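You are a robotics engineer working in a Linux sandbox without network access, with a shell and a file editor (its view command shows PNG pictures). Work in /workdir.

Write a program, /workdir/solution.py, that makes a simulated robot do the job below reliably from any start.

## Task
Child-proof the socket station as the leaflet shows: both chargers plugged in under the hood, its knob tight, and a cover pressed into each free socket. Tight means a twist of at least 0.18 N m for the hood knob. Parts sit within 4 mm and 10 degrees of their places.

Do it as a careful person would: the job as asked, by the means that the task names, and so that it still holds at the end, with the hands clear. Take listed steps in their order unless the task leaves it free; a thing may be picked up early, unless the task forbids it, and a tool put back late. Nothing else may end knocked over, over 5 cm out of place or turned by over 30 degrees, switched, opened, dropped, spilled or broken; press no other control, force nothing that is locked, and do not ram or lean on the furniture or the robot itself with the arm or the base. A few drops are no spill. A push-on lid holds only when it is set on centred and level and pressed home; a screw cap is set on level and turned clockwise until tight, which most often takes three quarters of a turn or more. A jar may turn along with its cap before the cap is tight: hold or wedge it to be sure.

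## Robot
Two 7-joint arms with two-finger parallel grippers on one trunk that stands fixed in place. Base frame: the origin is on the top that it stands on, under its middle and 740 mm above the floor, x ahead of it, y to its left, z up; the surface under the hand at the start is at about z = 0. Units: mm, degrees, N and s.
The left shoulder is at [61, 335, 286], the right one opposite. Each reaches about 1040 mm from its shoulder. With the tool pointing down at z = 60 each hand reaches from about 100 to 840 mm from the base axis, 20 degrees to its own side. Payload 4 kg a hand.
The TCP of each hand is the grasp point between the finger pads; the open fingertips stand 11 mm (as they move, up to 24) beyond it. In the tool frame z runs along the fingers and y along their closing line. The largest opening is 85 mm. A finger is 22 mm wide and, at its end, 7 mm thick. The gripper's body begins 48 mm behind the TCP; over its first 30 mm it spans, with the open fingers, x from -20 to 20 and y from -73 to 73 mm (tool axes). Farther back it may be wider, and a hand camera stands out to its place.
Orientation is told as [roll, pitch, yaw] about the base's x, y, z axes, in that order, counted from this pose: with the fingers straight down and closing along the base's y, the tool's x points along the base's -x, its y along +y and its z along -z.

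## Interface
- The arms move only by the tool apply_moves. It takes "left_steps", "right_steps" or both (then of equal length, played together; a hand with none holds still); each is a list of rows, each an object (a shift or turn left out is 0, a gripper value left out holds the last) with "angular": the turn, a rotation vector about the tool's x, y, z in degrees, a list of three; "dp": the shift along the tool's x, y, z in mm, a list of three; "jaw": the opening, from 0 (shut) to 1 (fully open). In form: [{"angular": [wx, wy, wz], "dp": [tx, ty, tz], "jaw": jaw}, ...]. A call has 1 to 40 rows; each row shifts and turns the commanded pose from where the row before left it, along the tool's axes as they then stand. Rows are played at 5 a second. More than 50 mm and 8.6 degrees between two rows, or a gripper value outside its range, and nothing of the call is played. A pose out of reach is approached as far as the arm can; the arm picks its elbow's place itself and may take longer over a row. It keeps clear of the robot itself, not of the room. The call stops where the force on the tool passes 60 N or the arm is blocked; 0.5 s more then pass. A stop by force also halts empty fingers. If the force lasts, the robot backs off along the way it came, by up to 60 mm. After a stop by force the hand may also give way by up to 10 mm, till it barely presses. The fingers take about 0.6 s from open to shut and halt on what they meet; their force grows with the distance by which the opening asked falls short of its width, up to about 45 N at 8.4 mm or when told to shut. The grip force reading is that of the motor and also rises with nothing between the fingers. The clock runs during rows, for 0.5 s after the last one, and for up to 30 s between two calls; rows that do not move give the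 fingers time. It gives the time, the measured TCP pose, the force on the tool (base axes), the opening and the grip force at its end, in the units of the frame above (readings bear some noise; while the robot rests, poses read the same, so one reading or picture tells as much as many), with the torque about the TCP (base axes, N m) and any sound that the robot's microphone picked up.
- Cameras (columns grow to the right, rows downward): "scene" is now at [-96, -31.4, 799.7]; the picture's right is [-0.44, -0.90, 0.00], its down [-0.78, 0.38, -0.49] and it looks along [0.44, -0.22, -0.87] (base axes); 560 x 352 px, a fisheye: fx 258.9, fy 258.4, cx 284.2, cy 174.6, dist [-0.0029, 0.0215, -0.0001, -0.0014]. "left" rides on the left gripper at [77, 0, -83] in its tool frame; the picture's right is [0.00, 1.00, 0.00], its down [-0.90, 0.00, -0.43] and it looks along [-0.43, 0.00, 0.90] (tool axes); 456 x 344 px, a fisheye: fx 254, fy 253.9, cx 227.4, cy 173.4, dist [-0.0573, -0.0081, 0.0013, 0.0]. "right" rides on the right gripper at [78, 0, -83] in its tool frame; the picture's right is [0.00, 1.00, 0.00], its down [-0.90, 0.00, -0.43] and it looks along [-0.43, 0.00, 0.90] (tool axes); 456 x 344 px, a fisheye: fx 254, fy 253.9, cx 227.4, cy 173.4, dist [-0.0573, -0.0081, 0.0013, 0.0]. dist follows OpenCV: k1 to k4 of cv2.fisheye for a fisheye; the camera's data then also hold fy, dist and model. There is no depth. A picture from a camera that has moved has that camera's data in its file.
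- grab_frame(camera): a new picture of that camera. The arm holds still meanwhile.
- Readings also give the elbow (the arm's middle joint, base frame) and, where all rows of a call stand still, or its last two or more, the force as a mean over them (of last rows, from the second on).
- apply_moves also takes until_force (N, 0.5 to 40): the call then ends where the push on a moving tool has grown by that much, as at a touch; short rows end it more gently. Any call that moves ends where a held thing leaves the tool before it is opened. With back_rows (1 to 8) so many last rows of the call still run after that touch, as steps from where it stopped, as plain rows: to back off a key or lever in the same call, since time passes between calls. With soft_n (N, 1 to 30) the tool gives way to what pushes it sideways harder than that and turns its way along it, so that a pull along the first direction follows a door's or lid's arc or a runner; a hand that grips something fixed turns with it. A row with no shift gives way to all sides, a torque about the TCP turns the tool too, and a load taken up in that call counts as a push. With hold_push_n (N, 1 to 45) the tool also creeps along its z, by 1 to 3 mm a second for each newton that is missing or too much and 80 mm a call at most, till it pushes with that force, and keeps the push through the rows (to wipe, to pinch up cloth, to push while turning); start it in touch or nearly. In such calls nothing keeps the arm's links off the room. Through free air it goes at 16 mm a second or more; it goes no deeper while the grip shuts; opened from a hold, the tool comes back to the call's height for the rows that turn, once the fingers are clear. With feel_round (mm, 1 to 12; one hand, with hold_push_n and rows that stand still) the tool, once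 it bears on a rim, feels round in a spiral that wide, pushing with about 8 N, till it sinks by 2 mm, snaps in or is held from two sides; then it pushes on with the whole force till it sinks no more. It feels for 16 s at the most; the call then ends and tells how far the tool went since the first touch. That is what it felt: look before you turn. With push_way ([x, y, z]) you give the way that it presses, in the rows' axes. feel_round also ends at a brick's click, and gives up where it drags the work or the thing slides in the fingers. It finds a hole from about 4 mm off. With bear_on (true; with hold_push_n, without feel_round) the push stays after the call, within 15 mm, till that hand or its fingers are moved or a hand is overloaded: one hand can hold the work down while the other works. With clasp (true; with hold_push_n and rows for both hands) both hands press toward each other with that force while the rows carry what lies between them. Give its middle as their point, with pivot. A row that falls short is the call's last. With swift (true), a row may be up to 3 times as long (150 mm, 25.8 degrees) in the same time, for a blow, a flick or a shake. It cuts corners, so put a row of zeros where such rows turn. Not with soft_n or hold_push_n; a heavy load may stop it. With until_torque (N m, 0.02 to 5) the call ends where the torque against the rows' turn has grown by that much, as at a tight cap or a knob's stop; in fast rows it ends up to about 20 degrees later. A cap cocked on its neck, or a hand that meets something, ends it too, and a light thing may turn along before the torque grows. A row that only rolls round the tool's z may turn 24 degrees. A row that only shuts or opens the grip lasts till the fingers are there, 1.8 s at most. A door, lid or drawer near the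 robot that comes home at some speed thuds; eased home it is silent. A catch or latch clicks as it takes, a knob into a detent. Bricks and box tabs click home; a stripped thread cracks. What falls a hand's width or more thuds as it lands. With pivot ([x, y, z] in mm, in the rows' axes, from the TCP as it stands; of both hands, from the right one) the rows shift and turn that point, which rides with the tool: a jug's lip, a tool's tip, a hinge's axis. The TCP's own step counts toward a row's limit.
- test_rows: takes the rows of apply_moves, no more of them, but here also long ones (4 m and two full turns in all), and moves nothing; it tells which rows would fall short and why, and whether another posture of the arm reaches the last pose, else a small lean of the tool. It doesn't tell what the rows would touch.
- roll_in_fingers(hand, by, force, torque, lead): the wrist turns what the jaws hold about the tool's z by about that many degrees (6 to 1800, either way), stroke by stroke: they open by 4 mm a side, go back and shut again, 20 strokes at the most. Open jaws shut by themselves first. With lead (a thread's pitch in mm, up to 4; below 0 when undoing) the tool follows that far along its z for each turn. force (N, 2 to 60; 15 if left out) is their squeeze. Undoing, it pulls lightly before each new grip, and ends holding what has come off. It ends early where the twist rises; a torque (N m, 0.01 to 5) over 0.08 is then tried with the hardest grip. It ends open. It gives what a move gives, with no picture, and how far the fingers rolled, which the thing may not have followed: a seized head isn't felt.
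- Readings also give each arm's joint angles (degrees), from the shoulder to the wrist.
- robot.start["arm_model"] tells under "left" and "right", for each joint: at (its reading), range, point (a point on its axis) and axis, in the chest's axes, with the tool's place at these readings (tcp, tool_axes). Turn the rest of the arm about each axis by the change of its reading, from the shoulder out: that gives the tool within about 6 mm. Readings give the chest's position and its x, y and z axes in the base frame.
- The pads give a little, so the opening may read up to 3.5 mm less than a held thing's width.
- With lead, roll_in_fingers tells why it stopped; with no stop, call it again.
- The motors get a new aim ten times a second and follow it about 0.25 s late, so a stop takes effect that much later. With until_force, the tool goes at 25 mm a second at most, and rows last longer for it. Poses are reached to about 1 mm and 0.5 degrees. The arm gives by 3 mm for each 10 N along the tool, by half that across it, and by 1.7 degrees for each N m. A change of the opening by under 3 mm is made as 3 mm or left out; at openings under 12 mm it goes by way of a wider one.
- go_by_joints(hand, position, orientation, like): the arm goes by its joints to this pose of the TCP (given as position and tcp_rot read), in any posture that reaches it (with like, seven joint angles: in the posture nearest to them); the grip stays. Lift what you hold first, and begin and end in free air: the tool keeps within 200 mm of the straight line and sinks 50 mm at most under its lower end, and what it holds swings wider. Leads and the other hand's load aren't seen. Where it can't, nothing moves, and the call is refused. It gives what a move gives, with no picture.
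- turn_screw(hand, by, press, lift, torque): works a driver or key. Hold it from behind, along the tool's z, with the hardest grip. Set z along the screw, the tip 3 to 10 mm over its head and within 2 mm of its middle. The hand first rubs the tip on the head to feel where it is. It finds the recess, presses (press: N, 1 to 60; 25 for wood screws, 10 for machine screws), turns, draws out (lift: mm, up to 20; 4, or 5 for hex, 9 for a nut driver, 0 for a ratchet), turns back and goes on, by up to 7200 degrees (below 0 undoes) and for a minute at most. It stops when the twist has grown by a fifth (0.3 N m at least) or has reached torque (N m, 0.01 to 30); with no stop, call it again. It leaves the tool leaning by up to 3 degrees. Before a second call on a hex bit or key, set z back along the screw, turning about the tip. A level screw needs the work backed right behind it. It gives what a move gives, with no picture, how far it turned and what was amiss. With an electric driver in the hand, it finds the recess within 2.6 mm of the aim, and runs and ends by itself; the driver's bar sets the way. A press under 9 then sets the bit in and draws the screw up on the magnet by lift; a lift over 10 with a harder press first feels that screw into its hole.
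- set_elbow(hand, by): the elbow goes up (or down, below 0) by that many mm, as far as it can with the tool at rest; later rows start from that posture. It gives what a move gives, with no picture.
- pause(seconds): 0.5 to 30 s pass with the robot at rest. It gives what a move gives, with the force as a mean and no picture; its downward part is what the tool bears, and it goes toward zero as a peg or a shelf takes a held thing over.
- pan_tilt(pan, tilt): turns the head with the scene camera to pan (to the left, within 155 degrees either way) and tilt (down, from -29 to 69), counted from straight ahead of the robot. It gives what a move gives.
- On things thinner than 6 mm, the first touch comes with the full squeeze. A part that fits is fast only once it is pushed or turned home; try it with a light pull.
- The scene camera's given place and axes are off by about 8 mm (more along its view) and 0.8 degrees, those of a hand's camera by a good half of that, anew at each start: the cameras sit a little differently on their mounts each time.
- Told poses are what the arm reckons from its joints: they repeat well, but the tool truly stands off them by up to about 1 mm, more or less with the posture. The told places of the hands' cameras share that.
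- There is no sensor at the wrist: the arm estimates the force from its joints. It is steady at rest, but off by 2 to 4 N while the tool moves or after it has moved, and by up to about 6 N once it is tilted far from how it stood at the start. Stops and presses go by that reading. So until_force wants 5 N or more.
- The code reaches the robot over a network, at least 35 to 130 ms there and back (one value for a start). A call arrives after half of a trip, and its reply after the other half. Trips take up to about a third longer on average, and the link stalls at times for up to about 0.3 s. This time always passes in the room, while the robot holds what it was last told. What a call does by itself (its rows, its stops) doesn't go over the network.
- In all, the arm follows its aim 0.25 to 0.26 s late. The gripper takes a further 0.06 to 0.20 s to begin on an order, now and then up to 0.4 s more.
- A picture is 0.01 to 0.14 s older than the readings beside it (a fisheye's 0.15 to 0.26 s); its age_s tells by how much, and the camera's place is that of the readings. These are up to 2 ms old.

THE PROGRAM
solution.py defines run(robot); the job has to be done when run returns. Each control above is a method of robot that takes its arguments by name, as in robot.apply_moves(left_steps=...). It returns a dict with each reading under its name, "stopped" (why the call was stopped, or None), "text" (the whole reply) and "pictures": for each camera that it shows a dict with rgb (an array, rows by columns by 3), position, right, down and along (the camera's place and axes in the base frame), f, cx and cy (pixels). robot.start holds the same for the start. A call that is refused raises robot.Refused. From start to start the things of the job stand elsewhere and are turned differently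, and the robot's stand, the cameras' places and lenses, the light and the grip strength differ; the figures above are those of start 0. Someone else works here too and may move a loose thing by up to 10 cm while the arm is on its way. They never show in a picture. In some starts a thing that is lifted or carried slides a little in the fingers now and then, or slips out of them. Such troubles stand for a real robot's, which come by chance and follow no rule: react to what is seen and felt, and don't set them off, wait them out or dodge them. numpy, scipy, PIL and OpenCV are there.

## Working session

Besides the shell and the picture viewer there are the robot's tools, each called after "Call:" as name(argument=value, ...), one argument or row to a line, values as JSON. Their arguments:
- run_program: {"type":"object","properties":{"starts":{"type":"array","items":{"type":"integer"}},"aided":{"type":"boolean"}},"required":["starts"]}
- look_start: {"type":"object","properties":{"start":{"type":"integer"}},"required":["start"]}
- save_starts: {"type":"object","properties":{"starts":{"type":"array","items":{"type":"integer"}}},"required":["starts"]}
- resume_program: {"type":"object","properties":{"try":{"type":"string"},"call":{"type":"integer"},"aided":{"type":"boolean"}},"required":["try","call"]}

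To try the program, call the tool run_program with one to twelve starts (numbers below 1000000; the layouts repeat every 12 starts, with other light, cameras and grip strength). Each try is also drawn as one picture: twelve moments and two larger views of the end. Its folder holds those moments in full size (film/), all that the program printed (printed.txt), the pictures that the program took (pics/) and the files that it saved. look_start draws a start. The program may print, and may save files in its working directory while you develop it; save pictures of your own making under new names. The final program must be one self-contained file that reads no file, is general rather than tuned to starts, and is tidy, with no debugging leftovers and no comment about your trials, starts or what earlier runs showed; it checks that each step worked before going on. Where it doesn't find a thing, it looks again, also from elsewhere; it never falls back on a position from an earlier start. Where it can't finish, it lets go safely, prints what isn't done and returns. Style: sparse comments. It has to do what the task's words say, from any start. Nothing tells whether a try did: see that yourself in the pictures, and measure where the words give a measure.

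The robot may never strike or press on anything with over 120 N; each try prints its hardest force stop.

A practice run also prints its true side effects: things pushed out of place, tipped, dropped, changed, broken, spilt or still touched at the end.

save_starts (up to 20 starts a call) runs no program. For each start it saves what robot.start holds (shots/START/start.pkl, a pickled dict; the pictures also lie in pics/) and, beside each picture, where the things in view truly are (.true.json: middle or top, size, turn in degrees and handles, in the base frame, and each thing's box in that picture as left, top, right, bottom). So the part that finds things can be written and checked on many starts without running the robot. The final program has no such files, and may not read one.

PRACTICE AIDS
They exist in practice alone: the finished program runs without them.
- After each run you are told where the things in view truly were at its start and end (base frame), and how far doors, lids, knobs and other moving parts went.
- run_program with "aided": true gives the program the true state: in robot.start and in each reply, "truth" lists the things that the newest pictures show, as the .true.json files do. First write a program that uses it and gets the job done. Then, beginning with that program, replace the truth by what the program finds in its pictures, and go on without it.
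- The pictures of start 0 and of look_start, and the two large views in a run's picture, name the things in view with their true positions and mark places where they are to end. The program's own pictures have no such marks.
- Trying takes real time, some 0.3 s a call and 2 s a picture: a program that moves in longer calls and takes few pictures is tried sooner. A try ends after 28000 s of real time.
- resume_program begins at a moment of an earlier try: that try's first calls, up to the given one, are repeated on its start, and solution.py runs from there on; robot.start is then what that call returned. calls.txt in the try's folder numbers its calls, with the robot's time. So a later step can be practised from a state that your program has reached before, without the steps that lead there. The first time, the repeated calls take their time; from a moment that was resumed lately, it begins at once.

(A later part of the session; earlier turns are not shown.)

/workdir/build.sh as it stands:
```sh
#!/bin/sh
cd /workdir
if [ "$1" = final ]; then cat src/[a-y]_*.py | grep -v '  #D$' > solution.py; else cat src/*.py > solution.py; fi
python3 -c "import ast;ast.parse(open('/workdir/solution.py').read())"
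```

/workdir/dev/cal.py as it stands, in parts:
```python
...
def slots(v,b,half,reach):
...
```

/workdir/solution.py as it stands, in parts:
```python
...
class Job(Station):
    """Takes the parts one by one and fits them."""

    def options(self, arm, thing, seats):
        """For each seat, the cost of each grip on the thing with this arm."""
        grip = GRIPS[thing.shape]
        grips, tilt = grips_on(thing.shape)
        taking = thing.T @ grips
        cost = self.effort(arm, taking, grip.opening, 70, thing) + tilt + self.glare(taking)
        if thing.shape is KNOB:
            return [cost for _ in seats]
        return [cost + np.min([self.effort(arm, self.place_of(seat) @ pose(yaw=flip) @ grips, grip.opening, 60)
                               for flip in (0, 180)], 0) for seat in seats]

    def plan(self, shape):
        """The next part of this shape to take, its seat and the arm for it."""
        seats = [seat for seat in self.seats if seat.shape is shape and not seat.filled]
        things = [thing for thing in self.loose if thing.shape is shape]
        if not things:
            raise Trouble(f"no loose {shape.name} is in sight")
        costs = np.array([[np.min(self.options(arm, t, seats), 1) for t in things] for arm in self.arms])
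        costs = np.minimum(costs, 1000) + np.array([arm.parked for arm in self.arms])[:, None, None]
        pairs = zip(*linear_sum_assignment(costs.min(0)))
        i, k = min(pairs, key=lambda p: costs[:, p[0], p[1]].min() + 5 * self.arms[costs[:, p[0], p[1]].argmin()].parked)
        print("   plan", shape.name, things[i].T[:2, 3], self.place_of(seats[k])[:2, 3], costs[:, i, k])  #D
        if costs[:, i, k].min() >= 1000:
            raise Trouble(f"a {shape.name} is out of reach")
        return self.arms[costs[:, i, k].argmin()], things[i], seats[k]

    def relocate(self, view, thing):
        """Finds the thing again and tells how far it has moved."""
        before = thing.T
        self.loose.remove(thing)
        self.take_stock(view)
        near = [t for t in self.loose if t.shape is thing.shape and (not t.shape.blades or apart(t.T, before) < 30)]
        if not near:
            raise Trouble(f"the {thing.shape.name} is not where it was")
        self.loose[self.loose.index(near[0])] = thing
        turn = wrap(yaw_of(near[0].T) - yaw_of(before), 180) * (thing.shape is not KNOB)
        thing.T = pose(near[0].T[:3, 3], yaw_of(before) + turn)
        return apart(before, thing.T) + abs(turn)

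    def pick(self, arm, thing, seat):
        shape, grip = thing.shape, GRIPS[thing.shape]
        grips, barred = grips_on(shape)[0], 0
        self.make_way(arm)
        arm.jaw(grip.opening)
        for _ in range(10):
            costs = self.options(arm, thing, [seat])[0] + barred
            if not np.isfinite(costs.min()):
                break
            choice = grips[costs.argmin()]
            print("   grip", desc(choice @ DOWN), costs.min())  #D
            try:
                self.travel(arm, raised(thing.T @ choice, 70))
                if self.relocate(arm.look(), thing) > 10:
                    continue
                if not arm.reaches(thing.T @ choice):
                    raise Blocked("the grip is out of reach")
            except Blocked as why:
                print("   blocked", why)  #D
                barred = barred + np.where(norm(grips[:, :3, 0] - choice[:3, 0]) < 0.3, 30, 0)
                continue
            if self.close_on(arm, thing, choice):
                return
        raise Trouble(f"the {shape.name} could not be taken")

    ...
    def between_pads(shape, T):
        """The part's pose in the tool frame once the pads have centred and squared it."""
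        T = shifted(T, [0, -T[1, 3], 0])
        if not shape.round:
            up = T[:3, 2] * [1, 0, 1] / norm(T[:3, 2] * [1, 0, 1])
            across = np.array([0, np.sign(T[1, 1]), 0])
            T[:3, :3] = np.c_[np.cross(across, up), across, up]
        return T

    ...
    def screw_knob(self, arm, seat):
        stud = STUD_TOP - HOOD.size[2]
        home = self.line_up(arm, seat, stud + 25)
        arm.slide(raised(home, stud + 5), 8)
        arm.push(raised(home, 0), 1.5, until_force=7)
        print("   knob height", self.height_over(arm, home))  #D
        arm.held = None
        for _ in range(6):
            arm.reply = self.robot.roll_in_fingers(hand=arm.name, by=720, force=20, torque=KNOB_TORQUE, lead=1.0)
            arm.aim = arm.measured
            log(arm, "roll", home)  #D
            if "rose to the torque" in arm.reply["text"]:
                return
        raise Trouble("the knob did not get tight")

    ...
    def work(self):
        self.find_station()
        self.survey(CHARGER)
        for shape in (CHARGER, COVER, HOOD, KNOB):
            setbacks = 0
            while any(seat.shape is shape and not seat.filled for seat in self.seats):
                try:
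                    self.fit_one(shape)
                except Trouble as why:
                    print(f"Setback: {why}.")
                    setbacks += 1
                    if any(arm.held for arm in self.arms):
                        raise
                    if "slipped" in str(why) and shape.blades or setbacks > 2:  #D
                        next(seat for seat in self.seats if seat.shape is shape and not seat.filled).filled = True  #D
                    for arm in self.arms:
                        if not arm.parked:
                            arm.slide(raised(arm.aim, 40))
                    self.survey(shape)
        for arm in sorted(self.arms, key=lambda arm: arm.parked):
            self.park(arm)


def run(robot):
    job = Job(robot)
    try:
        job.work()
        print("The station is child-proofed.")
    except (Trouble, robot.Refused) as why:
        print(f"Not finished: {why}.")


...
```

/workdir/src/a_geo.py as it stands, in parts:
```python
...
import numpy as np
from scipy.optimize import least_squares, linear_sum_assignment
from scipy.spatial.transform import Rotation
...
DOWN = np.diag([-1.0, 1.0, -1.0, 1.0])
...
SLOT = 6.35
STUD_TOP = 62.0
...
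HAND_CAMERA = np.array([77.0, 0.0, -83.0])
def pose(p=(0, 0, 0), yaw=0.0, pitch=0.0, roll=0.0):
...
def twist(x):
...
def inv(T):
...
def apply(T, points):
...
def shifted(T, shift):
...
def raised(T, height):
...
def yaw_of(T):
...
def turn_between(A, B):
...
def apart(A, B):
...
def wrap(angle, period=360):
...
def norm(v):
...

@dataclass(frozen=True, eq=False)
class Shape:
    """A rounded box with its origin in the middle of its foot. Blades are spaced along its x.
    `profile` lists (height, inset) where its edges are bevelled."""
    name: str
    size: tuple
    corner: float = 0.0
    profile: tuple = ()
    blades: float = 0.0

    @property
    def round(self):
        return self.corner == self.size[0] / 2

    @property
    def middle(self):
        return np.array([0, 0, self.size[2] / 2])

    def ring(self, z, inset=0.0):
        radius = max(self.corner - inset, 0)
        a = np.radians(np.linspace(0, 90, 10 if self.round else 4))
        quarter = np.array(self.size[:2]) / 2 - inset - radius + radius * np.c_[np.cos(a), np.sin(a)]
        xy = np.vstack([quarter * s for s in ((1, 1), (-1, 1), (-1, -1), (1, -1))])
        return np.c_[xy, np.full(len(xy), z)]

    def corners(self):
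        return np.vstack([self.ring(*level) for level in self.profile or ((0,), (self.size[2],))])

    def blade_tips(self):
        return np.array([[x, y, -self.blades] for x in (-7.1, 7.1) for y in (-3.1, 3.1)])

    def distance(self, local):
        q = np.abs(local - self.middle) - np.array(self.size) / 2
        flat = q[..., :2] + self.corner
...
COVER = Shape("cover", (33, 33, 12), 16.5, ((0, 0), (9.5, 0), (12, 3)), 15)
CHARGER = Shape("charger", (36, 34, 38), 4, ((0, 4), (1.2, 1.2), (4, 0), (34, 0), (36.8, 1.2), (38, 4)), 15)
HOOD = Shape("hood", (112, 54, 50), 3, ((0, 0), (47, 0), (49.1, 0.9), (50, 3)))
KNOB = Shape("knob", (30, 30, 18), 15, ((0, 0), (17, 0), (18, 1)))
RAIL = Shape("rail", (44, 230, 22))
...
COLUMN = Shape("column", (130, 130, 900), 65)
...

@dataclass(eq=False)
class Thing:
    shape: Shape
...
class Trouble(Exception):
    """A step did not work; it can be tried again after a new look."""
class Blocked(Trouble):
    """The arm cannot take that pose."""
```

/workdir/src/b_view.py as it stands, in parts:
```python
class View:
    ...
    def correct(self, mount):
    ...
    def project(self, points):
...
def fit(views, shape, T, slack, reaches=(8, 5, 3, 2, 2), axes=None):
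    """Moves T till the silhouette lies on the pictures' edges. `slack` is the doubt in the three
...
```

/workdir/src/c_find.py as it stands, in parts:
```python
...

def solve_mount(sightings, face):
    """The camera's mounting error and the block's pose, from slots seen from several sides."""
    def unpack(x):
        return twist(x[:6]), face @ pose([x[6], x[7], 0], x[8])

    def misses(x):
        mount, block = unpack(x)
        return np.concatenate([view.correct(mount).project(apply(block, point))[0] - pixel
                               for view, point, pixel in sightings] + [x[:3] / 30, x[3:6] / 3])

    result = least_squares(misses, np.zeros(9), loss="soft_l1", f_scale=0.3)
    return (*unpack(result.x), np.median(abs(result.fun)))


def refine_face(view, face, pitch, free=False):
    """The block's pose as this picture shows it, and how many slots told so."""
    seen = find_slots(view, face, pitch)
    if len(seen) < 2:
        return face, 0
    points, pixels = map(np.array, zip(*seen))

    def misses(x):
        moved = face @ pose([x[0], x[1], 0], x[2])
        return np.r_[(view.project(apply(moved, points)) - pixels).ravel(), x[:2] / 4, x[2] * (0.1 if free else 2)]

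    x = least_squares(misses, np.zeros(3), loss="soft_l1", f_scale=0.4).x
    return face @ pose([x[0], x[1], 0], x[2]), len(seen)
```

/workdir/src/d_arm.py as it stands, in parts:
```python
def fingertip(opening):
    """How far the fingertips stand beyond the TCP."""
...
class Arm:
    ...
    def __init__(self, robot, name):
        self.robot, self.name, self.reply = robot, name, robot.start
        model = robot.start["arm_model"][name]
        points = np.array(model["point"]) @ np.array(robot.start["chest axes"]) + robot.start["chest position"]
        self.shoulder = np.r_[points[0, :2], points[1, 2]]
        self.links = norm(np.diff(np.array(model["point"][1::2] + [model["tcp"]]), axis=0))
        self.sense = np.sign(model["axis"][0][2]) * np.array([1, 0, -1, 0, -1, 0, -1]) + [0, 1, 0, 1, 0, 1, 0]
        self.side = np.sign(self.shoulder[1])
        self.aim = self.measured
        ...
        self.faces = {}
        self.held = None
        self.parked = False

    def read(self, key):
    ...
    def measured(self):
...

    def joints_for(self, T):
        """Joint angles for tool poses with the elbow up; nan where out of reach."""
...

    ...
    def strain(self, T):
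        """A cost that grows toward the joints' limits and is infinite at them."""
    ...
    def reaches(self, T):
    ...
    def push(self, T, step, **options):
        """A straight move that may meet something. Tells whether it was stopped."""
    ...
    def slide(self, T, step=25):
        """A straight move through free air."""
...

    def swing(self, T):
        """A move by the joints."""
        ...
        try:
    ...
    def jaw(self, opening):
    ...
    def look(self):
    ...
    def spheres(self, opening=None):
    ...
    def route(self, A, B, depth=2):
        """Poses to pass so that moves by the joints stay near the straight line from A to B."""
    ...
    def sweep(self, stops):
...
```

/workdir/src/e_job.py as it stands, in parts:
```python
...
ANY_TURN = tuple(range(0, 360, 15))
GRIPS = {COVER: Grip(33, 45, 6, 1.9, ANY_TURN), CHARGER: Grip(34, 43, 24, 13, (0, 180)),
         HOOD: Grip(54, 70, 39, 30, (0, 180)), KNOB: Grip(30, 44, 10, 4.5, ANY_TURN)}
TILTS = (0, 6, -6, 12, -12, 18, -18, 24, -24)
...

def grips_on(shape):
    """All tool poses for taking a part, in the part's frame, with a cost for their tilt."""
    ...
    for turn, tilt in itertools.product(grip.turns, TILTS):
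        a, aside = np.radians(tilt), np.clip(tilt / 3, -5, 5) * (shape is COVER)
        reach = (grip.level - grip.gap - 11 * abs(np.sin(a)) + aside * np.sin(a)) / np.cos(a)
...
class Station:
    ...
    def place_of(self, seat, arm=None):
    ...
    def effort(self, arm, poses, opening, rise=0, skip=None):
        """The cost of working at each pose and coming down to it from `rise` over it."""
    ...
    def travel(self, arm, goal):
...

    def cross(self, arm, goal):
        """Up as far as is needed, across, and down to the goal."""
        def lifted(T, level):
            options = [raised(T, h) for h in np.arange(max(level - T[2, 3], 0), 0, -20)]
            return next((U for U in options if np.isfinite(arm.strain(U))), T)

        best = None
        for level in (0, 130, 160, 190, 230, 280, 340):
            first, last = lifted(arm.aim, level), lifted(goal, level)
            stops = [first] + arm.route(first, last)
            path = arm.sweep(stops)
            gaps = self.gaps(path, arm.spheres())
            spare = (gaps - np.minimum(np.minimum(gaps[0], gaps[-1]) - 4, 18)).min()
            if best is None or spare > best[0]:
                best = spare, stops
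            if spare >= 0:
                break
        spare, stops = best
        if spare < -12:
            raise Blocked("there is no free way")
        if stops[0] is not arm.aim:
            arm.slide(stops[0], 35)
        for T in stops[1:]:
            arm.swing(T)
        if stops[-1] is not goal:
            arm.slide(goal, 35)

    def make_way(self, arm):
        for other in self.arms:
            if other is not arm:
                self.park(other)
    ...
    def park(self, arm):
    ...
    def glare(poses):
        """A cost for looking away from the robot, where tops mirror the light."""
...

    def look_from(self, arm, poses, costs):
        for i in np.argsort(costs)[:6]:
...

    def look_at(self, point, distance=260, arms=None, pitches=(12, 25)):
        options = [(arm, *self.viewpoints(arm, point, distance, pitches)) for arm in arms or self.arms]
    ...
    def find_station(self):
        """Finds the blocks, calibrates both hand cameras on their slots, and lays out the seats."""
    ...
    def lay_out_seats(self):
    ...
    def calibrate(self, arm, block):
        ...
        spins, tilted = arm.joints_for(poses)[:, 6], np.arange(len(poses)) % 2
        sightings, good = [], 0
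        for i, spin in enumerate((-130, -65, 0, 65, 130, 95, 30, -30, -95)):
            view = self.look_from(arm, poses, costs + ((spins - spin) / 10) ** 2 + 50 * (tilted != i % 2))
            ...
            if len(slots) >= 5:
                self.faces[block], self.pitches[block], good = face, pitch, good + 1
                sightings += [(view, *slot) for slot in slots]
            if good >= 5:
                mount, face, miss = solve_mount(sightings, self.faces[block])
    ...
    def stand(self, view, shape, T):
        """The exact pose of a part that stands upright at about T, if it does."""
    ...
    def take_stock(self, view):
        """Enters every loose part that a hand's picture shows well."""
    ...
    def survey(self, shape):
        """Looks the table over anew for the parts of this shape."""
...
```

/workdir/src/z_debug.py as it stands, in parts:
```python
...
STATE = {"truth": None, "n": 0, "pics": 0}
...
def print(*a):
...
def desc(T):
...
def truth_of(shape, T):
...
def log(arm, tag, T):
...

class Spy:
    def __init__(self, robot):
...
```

```bash
cd /workdir && cp -r src dev/src_016 && python3 - <<'E'
def sub(p,a,b):
    s=open(p).read(); assert s.count(a)==1,(p,a,s.count(a)); open(p,'w').write(s.replace(a,b))
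def between(p,a,b,new):
    s=open(p).read(); i=s.index(a); k=s.index(b,i); open(p,'w').write(s[:i]+new+s[k:])
sub('src/a_geo.py','from scipy.optimize','from scipy.ndimage import gaussian_filter\nfrom scipy.optimize')
sub('src/a_geo.py','''@dataclass(frozen=True, eq=False)
class Shape''','''def unit(v):
    return v / norm(v)[..., None]


def frame(y, z, p=(0, 0, 0)):
    """The pose with that y axis and with its z axis as near to z as can be."""
    T, x = pose(p), unit(np.cross(y, z))
    T[:3, :3] = np.c_[x, y, np.cross(x, y)]
    return T


@dataclass(frozen=True, eq=False)
class Shape''')
between('src/c_find.py','def solve_mount','def refine_face','''def solve_mount(sightings, face):
    """The camera's mounting error and the block's pose, from slots seen from several sides.
    Each picture is also allowed a small error of the arm."""
    doubt = np.array([3] * 3 + [0.4] * 3 + [50] * 3 + ([0.4] * 3 + [0.1] * 3) * len(sightings))

    def unpack(x):
        return twist(x[:6]), face @ pose([x[6], x[7], 0], x[8])

    def misses(x):
        mount, block = unpack(x)
        seen = [view.correct(mount @ twist(own)).project(apply(block, points)) - pixels
                for (view, points, pixels), own in zip(sightings, x[9:].reshape(-1, 6))]
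        return np.r_[np.vstack(seen).ravel(), 0.2 * x / doubt]

    result = least_squares(misses, 0 * doubt, loss="soft_l1", f_scale=0.3)
    return (*unpack(result.x), np.median(abs(result.fun[:-len(doubt)])))


''')
sub('src/e_job.py','sightings += [(view, *slot) for slot in slots]','sightings.append((view, *map(np.array, zip(*slots))))')
sub('src/e_job.py','''        sightings, good = [], 0
''','''        sightings = []
''')
sub('src/e_job.py','self.faces[block], self.pitches[block], good = face, pitch, good + 1','self.faces[block], self.pitches[block] = face, pitch')
sub('src/e_job.py','if good >= 5:','if len(sightings) >= 5:')
sub('src/d_arm.py','''        self.held = None
        self.parked''','''        self.held, self.bias = None, np.eye(4)
        self.parked''')
sub('src/d_arm.py','''    def joints_for(''','''    @property
    def force(self):
        return np.array(self.read("contact_force"))

    @property
    def load(self):
        return self.measured @ self.held.T

    def carrying(self, T):
        """The tool's pose with the held part at T."""
        return T @ inv(self.held.T)

    def shift_load(self, shift):
        self.held.T = inv(self.measured) @ shifted(self.load, shift)

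    def joints_for(''')
sub('src/d_arm.py','''    def swing(self''','''    def bear_down(self, force, rest):
        """Pushes down with about that force, giving way sideways. Tells whether something snapped in."""
        felt = self.force - rest
        self.push(shifted(self.aim, [0.2 * felt[0], 0.2 * felt[1], 0.45 * (felt[2] - force)]), 3)
        return "snap" in self.reply["text"]

    def swing(self''')
between('src/e_job.py','TILTS = ','def grips_on','''TILTS = (0, 6, -6, 12, -12, 18, -18, 24, -24, 32, -32, 40, -40)
KNOB_TORQUE = 0.28


''')
sub('src/e_job.py','np.clip(tilt / 3, -5, 5) * (shape is COVER)','np.clip(tilt / 3, -6, 6) * shape.round')
between('src/e_job.py','    def cross(','    def make_way','''    def cross(self, arm, goal):
        """Up and away from the arms' columns as far as is needed, across, and down to the goal."""
        def lifted(T, level, room):
            columns = np.array([t.T[:2, 3] for t in self.fixed if t.shape is COLUMN]) - T[:2, 3]
            ahead = max([x + np.sqrt(room ** 2 - y ** 2) for x, y in columns if np.hypot(x, y) < room], default=0)
            options = [shifted(T, [ahead, 0, h]) for h in np.arange(max(level - T[2, 3], 0), -1, -20)]
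            return next((U for U in options if np.isfinite(arm.strain(U))), T)

        best = None
        for room, level in itertools.product((0, 190, 240), (0, 130, 160, 190, 230, 280, 340)):
            first, last = lifted(arm.aim, level, room), lifted(goal, level, room)
            stops = [first] + arm.route(first, last)
            path = np.vstack([np.linspace(arm.aim, first, 8), arm.sweep(stops), np.linspace(last, goal, 8)])
            gaps = self.gaps(path, arm.spheres())
            spare = (gaps - np.minimum(np.minimum(gaps[0], gaps[-1]) - 4, 18)).min()
            if best is None or spare > best[0]:
                best = spare, stops, gaps.min()
            if spare >= 0:
                break
        spare, stops, least = best
        if spare < -12:
            raise Blocked("there is no free way")
        if not np.allclose(stops[0], arm.aim):
            arm.slide(stops[0], 35)
        for T in stops[1:]:
            arm.swing(T)
        if not np.allclose(stops[-1], goal):
            arm.slide(goal, 35)

''')
sub('src/e_job.py','best = spare, stops, gaps.min()','best = spare, stops')
sub('src/e_job.py','spare, stops, least = best','spare, stops = best')
sub('src/e_job.py','''@dataclass(eq=False)
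class Seat''','''class Search:
    """The odds, for each offset and turn of a held part, that this is where it goes in."""

    def __init__(self, spread, swing=0.0):
        steps = np.arange(-7, 7.1, 0.5)
        self.cells = np.stack(np.meshgrid(steps, steps, np.arange(-90, 90) if swing else [0], indexing="ij"), -1)
        self.odds = ((1 + (norm(self.cells[..., :2]) / spread) ** 2 / 4) ** -3
                     * (1 + (self.cells[..., 2] / (swing or 1)) ** 2 / 3) ** -2)

    def best(self):
        return self.cells.reshape(-1, 3)[gaussian_filter(self.odds, 1.5, mode="constant").argmax()]

    def rule_out(self, probe, dipped=False):
        """Takes in a miss; `dipped` tells that the blades did find the slots' bevels."""
        turn = abs(self.cells[..., 2] - probe[2])
        off = norm(self.cells[..., :2] - probe[:2]) + SLOT * np.sin(np.radians(turn))
        bevel = np.clip((2.2 - off) / 1.2, 0, 1)
        self.odds *= 0.04 + (bevel * np.clip((turn - 1.5) / 2, 0.1, 1) if dipped else 1 - bevel)


@dataclass(eq=False)
class Seat''')
E
cat > src/f_work.py <<'E'


class Job(Station):
    """Takes the parts one by one and fits them."""

    def options(self, arm, thing, seats):
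        """For each seat, the cost of each grip on the thing with this arm."""
        grip = GRIPS[thing.shape]
        grips, tilt = grips_on(thing.shape)
        taking = thing.T @ grips
        cost = self.effort(arm, taking, grip.opening, 70, thing) + tilt + self.glare(taking)
        flips = range(0, 360, 90 if thing.shape is KNOB else 180)
        return [cost + np.min([self.effort(arm, self.place_of(seat) @ pose(yaw=flip) @ grips, grip.opening, 60, thing)
                               for flip in flips], 0) for seat in seats]

    def plan(self, shape):
        """The next part of this shape to take, its seat and the arm for it."""
        seats = [seat for seat in self.seats if seat.shape is shape and not seat.filled]
        things = [thing for thing in self.loose if thing.shape is shape]
        if not things:
            raise Trouble(f"no loose {shape.name} is in sight")
        costs = np.array([[np.min(self.options(arm, t, seats), 1) for t in things] for arm in self.arms])
        costs = np.minimum(costs, 1000) + np.array([arm.parked for arm in self.arms])[:, None, None]
        pairs = zip(*linear_sum_assignment(costs.min(0)))
        i, k = min(pairs, key=lambda p: costs[:, p[0], p[1]].min() + 5 * self.arms[costs[:, p[0], p[1]].argmin()].parked)
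        print("   plan", shape.name, things[i].T[:2, 3], self.place_of(seats[k])[:2, 3], costs[:, i, k])  #D
        if costs[:, i, k].min() >= 1000:
            raise Trouble(f"a {shape.name} is out of reach")
        return self.arms[costs[:, i, k].argmin()], things[i], seats[k]

    def relocate(self, view, thing):
        """Finds the thing again and tells how far it has moved."""
        before = thing.T
        self.loose.remove(thing)
        self.take_stock(view)
        near = [t for t in self.loose if t.shape is thing.shape and (not t.shape.blades or apart(t.T, before) < 30)]
        if not near:
            raise Trouble(f"the {thing.shape.name} is not where it was")
        self.loose[self.loose.index(near[0])] = thing
        turn = wrap(yaw_of(near[0].T) - yaw_of(before), 180) * (thing.shape is not KNOB)
        thing.T = pose(near[0].T[:3, 3], yaw_of(before) + turn)
        return apart(before, thing.T) + abs(turn)

    def pick(self, arm, thing, seat):
        shape, grip = thing.shape, GRIPS[thing.shape]
        grips, barred = grips_on(shape)[0], 0
        self.make_way(arm)
        arm.jaw(grip.opening)
        for _ in range(10):
            costs = self.options(arm, thing, [seat])[0] + barred
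            if not np.isfinite(costs.min()):
                break
            choice = grips[costs.argmin()]
            print("   grip", desc(choice @ DOWN), costs.min())  #D
            try:
                self.travel(arm, raised(thing.T @ choice, 70))
                if self.relocate(arm.look(), thing) > 10:
                    continue
                if not arm.reaches(thing.T @ choice):
                    raise Blocked("the grip is out of reach")
            except Blocked as why:
                print("   blocked", why)  #D
                barred = barred + np.where(norm(grips[:, :3, 0] - choice[:3, 0]) < 0.3, 30, 0)
                continue
            if self.close_on(arm, thing, choice):
                return
        raise Trouble(f"the {shape.name} could not be taken")

    def close_on(self, arm, thing, choice):
        shape, grip = thing.shape, GRIPS[thing.shape]
        above = raised(thing.T @ choice, shape.size[2] - grip.gap + 12)
        arm.slide(above)
        touched = arm.push(thing.T @ choice, 5, until_force=10)
        T = None if touched else self.stand(arm.look(), shape, thing.T)
        if T is not None and apart(T, thing.T) < 3:
            T = self.between_pads(shape, inv(arm.measured) @ T)
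            arm.jaw(0)
            if abs(arm.read("width") - grip.width) < 3:
                self.loose.remove(thing)
                arm.held = Thing(shape, T)
                arm.bias = inv(self.sight_load(arm, arm.look(), (0,))) @ T
                arm.push(raised(arm.aim, 24), 6)
                arm.slide(raised(arm.aim, 36))
                return True
            arm.jaw(grip.opening)
        arm.slide(raised(above, 40))
        return False

    @staticmethod
    def between_pads(shape, T):
        """The part's pose in the tool frame once the pads have centred and squared it."""
        T = shifted(T, [0, -apply(T, shape.middle)[0, 1], 0])
        return T if shape.round else frame([0, np.sign(T[1, 1]), 0], T[:3, 2], T[:3, 3])

    @staticmethod
    def sight_load(arm, view, drops):
        """How the held part seems to sit in the fingers, if it has slid by about one of `drops`."""
        shape, tool = arm.held.shape, arm.measured
        slack = (0.05, 0.3, 5, 0, 0, 0) if shape.round else (0.7, 0.3, 5, 0, 4, 0)
        axes = frame(tool[:3, 1], arm.load[:3, 2])
        fits = [fit([view], shape, arm.load @ pose([0, 0, -drop]), slack, (8, 5, 3), axes) for drop in drops]
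        return inv(tool) @ max(fits, key=lambda f: f[1])[0]

    def line_up(self, arm, seat, height):
        """Brings the held part over its seat, measures both, and gives the pose it is to end in."""
        flips = np.array([pose(yaw=turn) for turn in (ANY_TURN if seat.shape is KNOB else (0, 180))])
        poses = arm.carrying(self.place_of(seat, arm) @ flips)
        costs = self.effort(arm, poses, GRIPS[seat.shape].opening, height) + self.glare(poses)
        flip = flips[self.go_to_one(arm, raised(poses, height), costs)]
        view = arm.look()
        before = arm.held.T  #D
        arm.held.T = self.sight_load(arm, view, (0, 5, 10, 15)) @ arm.bias
        face, count = refine_face(view, arm.faces[seat.block], self.pitches[seat.block])
        print("   in hand", desc(inv(before) @ arm.held.T), truth_of(seat.shape, arm.load), "face", desc(inv(arm.faces[seat.block]) @ face)[[0, 1, 5]], count)  #D
        return face @ seat.local @ flip

    @staticmethod
    def touch_down(arm, place, start, end, force):
        """Lowers the held part over `place` till it meets something, and gives its height."""
        arm.push(arm.carrying(raised(place, start)), 10)
        arm.push(arm.carrying(raised(place, end)), 2.5, until_force=force)
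        return arm.load[2, 3] - place[2, 3]

    def gauge(self, arm, seat, place, gripped):
        """Stands the blades on the face beside their slots, to tell how far the part has slid
        from the pose in which it was gripped."""
        blades = seat.shape.blades
        beside = shifted(place, self.faces[seat.block][:3, :2] @ (np.sign(seat.local[:2, 3]) * [SLOT, 5]))
        miss = self.touch_down(arm, beside, blades + 10, blades - 9, 10) - blades
        if miss < -7:
            raise Trouble(f"the {seat.shape.name} is not held as it should be")
        slid = (arm.measured @ gripped)[2, 3] - place[2, 3] - blades
        tipped = norm(turn_between(gripped, arm.held.T))
        print("   gauge miss", round(miss, 1), "slid", round(slid, 1), "tipped", round(tipped, 1))  #D
        if abs(slid) < 1.5 and tipped < 2.5:
            arm.held.T = gripped
            arm.shift_load([0, 0, -slid])
            slid = tipped = 0
        else:
            ray = apply(arm.load, seat.shape.middle)[0] - apply(arm.measured, HAND_CAMERA)[0]
            arm.shift_load(-miss * ray / min(ray[2], -0.5 * norm(ray)) if miss else 0)
        arm.push(raised(arm.aim, 4), 4)
        return abs(slid) + tipped

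    def find_slots_by_feel(self, arm, place, search):
        """Probes till the blades are well in the slots. Gives up when the part slides in the fingers."""
        blades = arm.held.shape.blades
        for _ in range(45):
            probe = search.best()
            trial = place @ pose([*probe[:2], 0], probe[2])
            rest = arm.force
            depth = blades - self.touch_down(arm, trial, blades + 3, blades - 11, 11)
            first = depth  #D
            for force in (14, 18):
                if 1.2 < depth < 5.5:
                    arm.bear_down(force, rest)
                    depth = blades + place[2, 3] - arm.load[2, 3]
            print("   probe", probe, round(first, 1), round(depth, 1))  #D
            if depth >= 5.5:
                return True
            arm.push(arm.carrying(raised(trial, blades + (6 if depth > 1.2 else 3))), 5)
            if depth < -1.5:
                break
            search.rule_out(probe, depth > 1.2)
        return False

    @staticmethod
    def press(arm, rest):
        """Pushes ever harder till it snaps in, then eases off. Tells whether it did."""
        snapped = any(arm.bear_down(force, rest) for force in (18, 24, 29, 34, 39, 44, 48, 48))
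        arm.push(shifted(arm.aim, (arm.measured - arm.aim)[:3, 3]), 6)
        return snapped

    def plug_in(self, arm, seat, doubt):
        shape = seat.shape
        for _ in range(3):
            gripped = arm.held.T
            place = self.line_up(arm, seat, shape.blades + (40 if shape is COVER else 55))
            rest = arm.force
            slid = self.gauge(arm, seat, place, gripped)
            doubt += min(slid, 5)
            if self.find_slots_by_feel(arm, place, Search(0.9 + 0.1 * doubt, 1.2 + 1.5 * doubt * shape.round)):
                break
            arm.slide(raised(arm.aim, 20))
        else:
            raise Trouble(f"the {shape.name}'s blades did not find the slots")
        snapped = not doubt and self.press(arm, rest)
        self.let_go(arm)
        height = self.height_in_seat(arm, seat)
        if not snapped:
            self.press_top(arm, seat, height)

    def press_top(self, arm, seat, height):
        """Presses a part home with the shut fingertips and feels that it is down."""
        top = raised(self.place_of(seat, arm), seat.shape.size[2] + fingertip(0))
        poses = np.array([top @ pose(yaw=turn) @ DOWN for turn in ANY_TURN])
        costs = self.effort(arm, poses, 0, 40) + norm(poses[:, :3, 0] - arm.aim[:3, 0])
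        arm.jaw(0)
        goal = poses[self.go_to_one(arm, raised(poses, 40), costs)]
        arm.slide(raised(goal, 20), 10)
        rest = arm.force
        arm.push(raised(goal, -2), 2.5, until_force=10)
        first = arm.measured[2, 3] - goal[2, 3]  #D
        snapped = self.press(arm, rest)
        left = arm.measured[2, 3] - goal[2, 3]
        print("   press top", round(first, 1), snapped, round(left, 1))  #D
        arm.slide(raised(goal, 60))
        if not snapped and abs(left) > 1.5:
            raise Trouble(f"the {seat.shape.name} did not go home")

    def put_over_stud(self, arm, seat, clear, down):
        """Lowers the hood or knob from the height at which it clears the stud to under `down`."""
        place = self.line_up(arm, seat, clear + 22)
        search = Search(1.2)
        for _ in range(20):
            probe = search.best()
            trial = place @ pose([*probe[:2], 0])
            height = self.touch_down(arm, trial, clear + 6, -5, 8)
            print("   stud", probe, round(height, 1))  #D
            if height < down:
                return height
            arm.push(raised(arm.aim, 5), 5)
            search.rule_out(probe)
        raise Trouble(f"the {seat.shape.name} did not go down over the stud")

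    def set_hood(self, arm, seat):
        self.put_over_stud(arm, seat, STUD_TOP, 7)
        self.let_go(arm)
        if abs(self.height_in_seat(arm, seat)) > 5:
            raise Trouble("the hood does not sit on the block")

    def screw_knob(self, arm, seat):
        height = self.put_over_stud(arm, seat, STUD_TOP - HOOD.size[2], 8.5)
        if arm.held.T[2, 2] > -0.9995 or norm(arm.held.T[:2, 3]) > 1:
            self.let_go(arm)
            grips, tilt = grips_on(KNOB)
            poses = raised(self.place_of(seat, arm), height) @ grips[tilt == 0]
            goal = poses[self.go_to_one(arm, raised(poses, 40), self.effort(arm, poses, 44, 40) + self.glare(poses))]
            if arm.push(goal, 4, until_force=10):
                raise Trouble("the knob is not on its stud")
        arm.held, turned = None, 0
        for _ in range(6):
            arm.reply = self.robot.roll_in_fingers(hand=arm.name, by=720, force=20, torque=KNOB_TORQUE, lead=1.0)
            arm.aim = arm.measured
            log(arm, "roll", arm.aim)  #D
            if "rose to the torque" in arm.reply["text"]:
                break
        else:
            raise Trouble("the knob did not get tight")
        arm.jaw(44)
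        arm.slide(raised(arm.aim, 60), 15)
        self.height_in_seat(arm, seat)

    @staticmethod
    def let_go(arm):
        shape, arm.held = arm.held.shape, None
        arm.jaw(GRIPS[shape].opening)
        arm.slide(raised(arm.aim, 60), 15)

    def height_in_seat(self, arm, seat):
        """Looks whether the part stands at its seat, and gives its height over it."""
        place, view = self.place_of(seat, arm), arm.look()
        slack = (1, 1, 4, 0, 0, 0 if seat.shape.round else 4)
        T, support = max((fit([view], seat.shape, raised(place, h), slack) for h in (0, 8)), key=lambda f: f[1])
        print("   sits", seat.shape.name, desc(inv(place) @ T), round(support, 2), truth_of(seat.shape, T))  #D
        if support < 0.3 or apart(T, place) > 5:
            raise Trouble(f"the {seat.shape.name} is not in its place")
        return T[2, 3] - place[2, 3]

    def fit_one(self, shape):
        arm, thing, seat = self.plan(shape)
        self.pick(arm, thing, seat)
        if shape.blades:
            self.plug_in(arm, seat, 0)
        elif shape is HOOD:
            self.set_hood(arm, seat)
        else:
            self.screw_knob(arm, seat)
        seat.filled = True

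    def work(self):
        self.find_station()
        self.survey(CHARGER)
        for shape in (CHARGER, COVER, HOOD, KNOB):
            setbacks = 0
            while any(seat.shape is shape and not seat.filled for seat in self.seats):
                try:
                    self.fit_one(shape)
                except Trouble as why:
                    print(f"Setback: {why}.")
                    dump(self)  #D
                    setbacks += 1
                    if any(arm.held for arm in self.arms):
                        raise
                    if "slipped" in str(why) and shape.blades or setbacks > 2:  #D
                        next(seat for seat in self.seats if seat.shape is shape and not seat.filled).filled = True  #D
                    for arm in self.arms:
                        if not arm.parked:
                            arm.slide(raised(arm.aim, 40))
                    self.survey(shape)
        for arm in sorted(self.arms, key=lambda arm: arm.parked):
            self.park(arm)


def run(robot):
    job = Job(robot)
    try:
        job.work()
        print("The station is child-proofed.")
    except (Trouble, robot.Refused) as why:
        print(f"Not finished: {why}.")
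E
python3 - <<'E'
def between(p,a,b,new):
    s=open(p).read(); i=s.index(a); k=s.index(b,i); open(p,'w').write(s[:i]+new+s[k:])
between('/workdir/src/e_job.py','    def look_from(','    def look_at','''    def go_to_one(self, arm, poses, costs):
        """Goes to the cheapest of the poses that the arm can get to, and gives its index."""
        for i in np.argsort(costs)[:6]:
            if np.isfinite(costs[i]):
                try:
                    self.travel(arm, poses[i])
                    return i
                except Blocked:
                    continue
        raise Blocked(f"the {arm.name} hand cannot get to where it is needed")

    def look_from(self, arm, poses, costs):
        self.go_to_one(arm, poses, costs)
        return arm.look()

''')
p='/workdir/src/z_debug.py'; s=open(p).read()
s=s.replace('class Spy:','''def dump(job):
    import pickle
    pack = lambda ts: [(t.shape.name, t.T) for t in ts if t]
    pickle.dump({"loose": pack(job.loose), "rails": pack(job.rails), "leaflet": pack([job.leaflet]), "faces": job.faces, "pitches": job.pitches,
                 "filled": [s.filled for s in job.seats], "head_error": job.head_error, "start": {k: v for k, v in job.robot.start.items() if k not in ("pictures", "truth")},
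                 "arms": [(a.mount, a.faces, a.parked, a.aim, pack([a.held]), a.bias) for a in job.arms]}, open(f"s{STATE['n']:04d}.pkl", "wb"))


class Spy:''',1)
open(p,'w').write(s)
E
cat > dev/t9.py <<'E'
exec(open('/workdir/dev/lib.py').read())
class R: pass
def offline(n):
    r=R(); r.start=load(f'/workdir/shots/{n}/start.pkl'); j=Job(r)
    j.faces=[pose([270,89,34]),pose([270,-210,34])]; j.pitches=[34,30]; j.lay_out_seats()
    T={}
    for f in glob.glob(f'/workdir/shots/{n}/**/*.true.json',recursive=True):
        d=json.load(open(f)); d=d if isinstance(d,list) else d.get('things',d)
        for t in d: T[(t['name'],tuple(np.round(t.get('centre',t.get('middle')),-1)))]=t
    for t in T.values():
        k=t['name'].split()[-1]; c=t['centre']
        if k=='knob': j.loose.append(Thing(KNOB,pose([*c[:2],0])))
        if k=='hood': j.loose.append(Thing(HOOD,pose([*c[:2],0],t['yaw'])))
        if k=='rail': j.rails.append(Thing(RAIL,pose([*c[:2],0],t['yaw'])))
    return j
if __name__=='__main__':
    for sh in (COVER,KNOB):
        g,c=grips_on(sh)
        for T,t in list(zip(g,TILTS))[1::2]:
            z=np.arange(0,sh.size[2],.1); q=apply(inv(T),np.c_[0*z,0*z,z]); ok=(abs(q[:,0])<11)&(q[:,2]<fingertip(GRIPS[sh].width))
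            print(sh.name,t,z[ok].min().round(1),z[ok].max().round(1),end='; ')
        print()
    for n in range(12):
        j=offline(n)
        for s in j.seats: s.filled=s.shape is not KNOB
        j.loose=[t for t in j.loose if t.shape is KNOB]
        if not j.loose: continue
        k=j.loose[0]; out=[]
        for a in j.arms:
            c=j.options(a,k,[j.seats[-1]])[0]; out.append((round(c.min(),1),TILTS[c.argmin()%len(TILTS)]))
        print(n,k.T[:2,3],out)
E
python3 dev/t9.py 2>&1 | sed 's/np.float64//g'
```

```text
cover 6 2.9 11.9; cover 12 3.3 11.9; cover 18 3.2 11.9; cover 24 3.6 11.9; cover 32 4.0 11.9; cover 40 4.5 11.9; 
knob 6 5.4 17.9; knob 12 5.8 17.9; knob 18 5.7 17.9; knob 24 5.9 17.9; knob 32 6.1 17.9; knob 40 6.2 17.9; 
0 [ 77. 180.] [((14.4), -24), ((4.8), 0)]
1 [289. 311.] [((6.9), -12), ((4.8), 0)]
2 [157. 296.] [((21.9), -32), ((6.2), -12)]
3 [187. 346.] [((16.7), -24), ((4.9), -6)]
4 [109. 217.] [((20.3), -32), ((4.9), -6)]
5 [207. 329.] [((14.6), -24), ((4.8), 0)]
6 [165. 319.] [((21.6), -32), ((6.2), -12)]
7 [186. 333.] [((16.9), -24), ((4.8), 0)]
8 [212. 340.] [((14.1), -24), ((4.9), -6)]
9 [139. 263.] [((22.4), -32), ((6.2), -12)]
10 [216. 321.] [((13.4), -18), ((4.8), 0)]
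11 [178. 324.] [((20.6), -32), ((4.9), -6)]
```

```bash
cd /workdir && ./build.sh
```

```text
(no output)
```

Call:
run_program(
  starts=[2,3,9,12],
  aided=true,
)

```text
start 2: the program ran to its end; ended at 838 s after 409 calls; force stops 0; side effects: none; picture: runs/018_start2/film.png
truly, at the start (base frame, mm): charger hood middle [353.0, 350.0, 25.0], turned -108.0 degrees; wall charger middle [382.0, 201.0, 34.0], turned -99.0 degrees; wall charger middle [326.0, 209.0, 34.0], turned -99.0 degrees; socket cover middle [271.0, 218.0, 21.0], turned -99.0 degrees; socket cover middle [216.0, 227.0, 21.0], turned -99.0 degrees; socket cover middle [378.0, -379.0, 21.0], turned -102.0 degrees; socket cover middle [323.0, -367.0, 21.0], turned -102.0 degrees; socket cover middle [269.0, -356.0, 21.0], turned -102.0 degrees; socket cover middle [214.0, -344.0, 21.0], turned -102.0 degrees; hood knob middle [157.0, 296.0, 9.0], turned 157.0 degrees; socket leaflet middle [565.0, -48.0, 133.0], turned -85.0 degrees; plug rail middle [299.0, 214.0, 11.0], turned -99.0 degrees; plug rail middle [296.0, -362.0, 11.0], turned -102.0 degrees
truly, at the end (base frame, mm): charger hood middle [269.0, 123.0, 59.0], turned -90.0 degrees; wall charger middle [240.0, 123.0, 46.0], turned -180.0 degrees; wall charger middle [300.0, 123.0, 46.0], turned -179.0 degrees; socket cover middle [300.0, 55.0, 33.0], turned 0.0 degrees; socket cover middle [300.0, -180.0, 34.0], turned 0.0 degrees; socket cover middle [300.0, -240.0, 33.0], turned 0.0 degrees; socket cover middle [240.0, 55.0, 34.0], turned 0.0 degrees; socket cover middle [240.0, -240.0, 33.0], turned 1.0 degrees; socket cover middle [240.0, -180.0, 33.0], turned 0.0 degrees; hood knob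 middle [270.0, 123.0, 93.0], turned 122.0 degrees
The station is child-proofed.

start 3: the program ran to its end; ended at 1091 s after 614 calls; force stops 0; side effects: none; picture: runs/018_start3/film.png
truly, at the start (base frame, mm): charger hood middle [361.0, 313.0, 25.0], turned -81.0 degrees; wall charger middle [346.0, 234.0, 34.0], turned -92.0 degrees; wall charger middle [290.0, 236.0, 34.0], turned -92.0 degrees; socket cover middle [234.0, 238.0, 21.0], turned -92.0 degrees; socket cover middle [178.0, 239.0, 21.0], turned -92.0 degrees; socket cover middle [362.0, -376.0, 21.0], turned -101.0 degrees; socket cover middle [307.0, -366.0, 21.0], turned -101.0 degrees; socket cover middle [252.0, -355.0, 21.0], turned -101.0 degrees; socket cover middle [197.0, -344.0, 21.0], turned -101.0 degrees; hood knob middle [187.0, 346.0, 9.0], turned 143.0 degrees; socket leaflet middle [558.0, -114.0, 133.0], turned -94.0 degrees; plug rail middle [262.0, 237.0, 11.0], turned -92.0 degrees; plug rail middle [280.0, -360.0, 11.0], turned -101.0 degrees
truly, at the end (base frame, mm): charger hood middle [269.0, 123.0, 59.0], turned -90.0 degrees; wall charger middle [240.0, 123.0, 46.0], turned -180.0 degrees; wall charger middle [300.0, 123.0, 46.0], turned 180.0 degrees; socket cover middle [300.0, -180.0, 33.0], turned 0.0 degrees; socket cover middle [240.0, 55.0, 33.0], turned 0.0 degrees; socket cover middle [300.0, 55.0, 33.0], turned 0.0 degrees; socket cover middle [300.0, -240.0, 33.0], turned -1.0 degrees; socket cover middle [240.0, -240.0, 33.0], turned 180.0 degrees; socket cover middle [240.0, -180.0, 33.0], turned 179.0 degrees; hood knob middle [270.0, 123.0, 93.0], turned 139.0 degrees
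The station is child-proofed.

start 9: the program ran to its end; ended at 851 s after 423 calls; force stops 0; side effects: none; picture: runs/018_start9/film.png
truly, at the start (base frame, mm): charger hood middle [343.0, 327.0, 25.0], turned -101.0 degrees; wall charger middle [399.0, 190.0, 34.0], turned -102.0 degrees; wall charger middle [344.0, 202.0, 34.0], turned -102.0 degrees; socket cover middle [290.0, 213.0, 21.0], turned -102.0 degrees; socket cover middle [235.0, 225.0, 21.0], turned -102.0 degrees; socket cover middle [386.0, -421.0, 21.0], turned -110.0 degrees; socket cover middle [334.0, -401.0, 21.0], turned -110.0 degrees; socket cover middle [281.0, -382.0, 21.0], turned -110.0 degrees; socket cover middle [229.0, -362.0, 21.0], turned -110.0 degrees; hood knob middle [139.0, 263.0, 9.0], turned -172.0 degrees; socket leaflet middle [559.0, -126.0, 133.0], turned -88.0 degrees; plug rail middle [317.0, 207.0, 11.0], turned -102.0 degrees; plug rail middle [307.0, -391.0, 11.0], turned -110.0 degrees
truly, at the end (base frame, mm): charger hood middle [270.0, 123.0, 59.0], turned -90.0 degrees; wall charger middle [300.0, 123.0, 46.0], turned 180.0 degrees; wall charger middle [240.0, 123.0, 46.0], turned 0.0 degrees; socket cover middle [300.0, -240.0, 33.0], turned 0.0 degrees; socket cover middle [300.0, 55.0, 33.0], turned 0.0 degrees; socket cover middle [300.0, -180.0, 33.0], turned 0.0 degrees; socket cover middle [240.0, 55.0, 33.0], turned 0.0 degrees; socket cover middle [240.0, -240.0, 33.0], turned 0.0 degrees; socket cover middle [240.0, -180.0, 33.0], turned 0.0 degrees; hood knob middle [270.0, 123.0, 93.0], turned 174.0 degrees
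Setback: the cover is not where it was.
The station is child-proofed.

start 12: the program ran to its end; ended at 798 s after 397 calls; force stops 0; side effects: none; picture: runs/018_start12/film.png
truly, at the start (base frame, mm): charger hood middle [371.0, 318.0, 25.0], turned -106.0 degrees; wall charger middle [343.0, 223.0, 34.0], turned -82.0 degrees; wall charger middle [287.0, 215.0, 34.0], turned -82.0 degrees; socket cover middle [232.0, 208.0, 21.0], turned -82.0 degrees; socket cover middle [176.0, 200.0, 21.0], turned -82.0 degrees; socket cover middle [306.0, -402.0, 21.0], turned -123.0 degrees; socket cover middle [259.0, -372.0, 21.0], turned -123.0 degrees; socket cover middle [212.0, -341.0, 21.0], turned -123.0 degrees; socket cover middle [165.0, -310.0, 21.0], turned -123.0 degrees; hood knob middle [77.0, 180.0, 9.0], turned 156.0 degrees; socket leaflet middle [557.0, -97.0, 133.0], turned -85.0 degrees; plug rail middle [260.0, 212.0, 11.0], turned -82.0 degrees; plug rail middle [236.0, -356.0, 11.0], turned -123.0 degrees
truly, at the end (base frame, mm): charger hood middle [271.0, 122.0, 59.0], turned -90.0 degrees; wall charger middle [300.0, 123.0, 46.0], turned -1.0 degrees; wall charger middle [240.0, 123.0, 46.0], turned -180.0 degrees; socket cover middle [300.0, -180.0, 33.0], turned 0.0 degrees; socket cover middle [300.0, 55.0, 33.0], turned 0.0 degrees; socket cover middle [240.0, 55.0, 34.0], turned 0.0 degrees; socket cover middle [240.0, -240.0, 33.0], turned -180.0 degrees; socket cover middle [300.0, -240.0, 33.0], turned 0.0 degrees; socket cover middle [240.0, -180.0, 33.0], turned 180.0 degrees; hood knob middle [270.0, 123.0, 93.0], turned 151.0 degrees
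The station is child-proofed.
```

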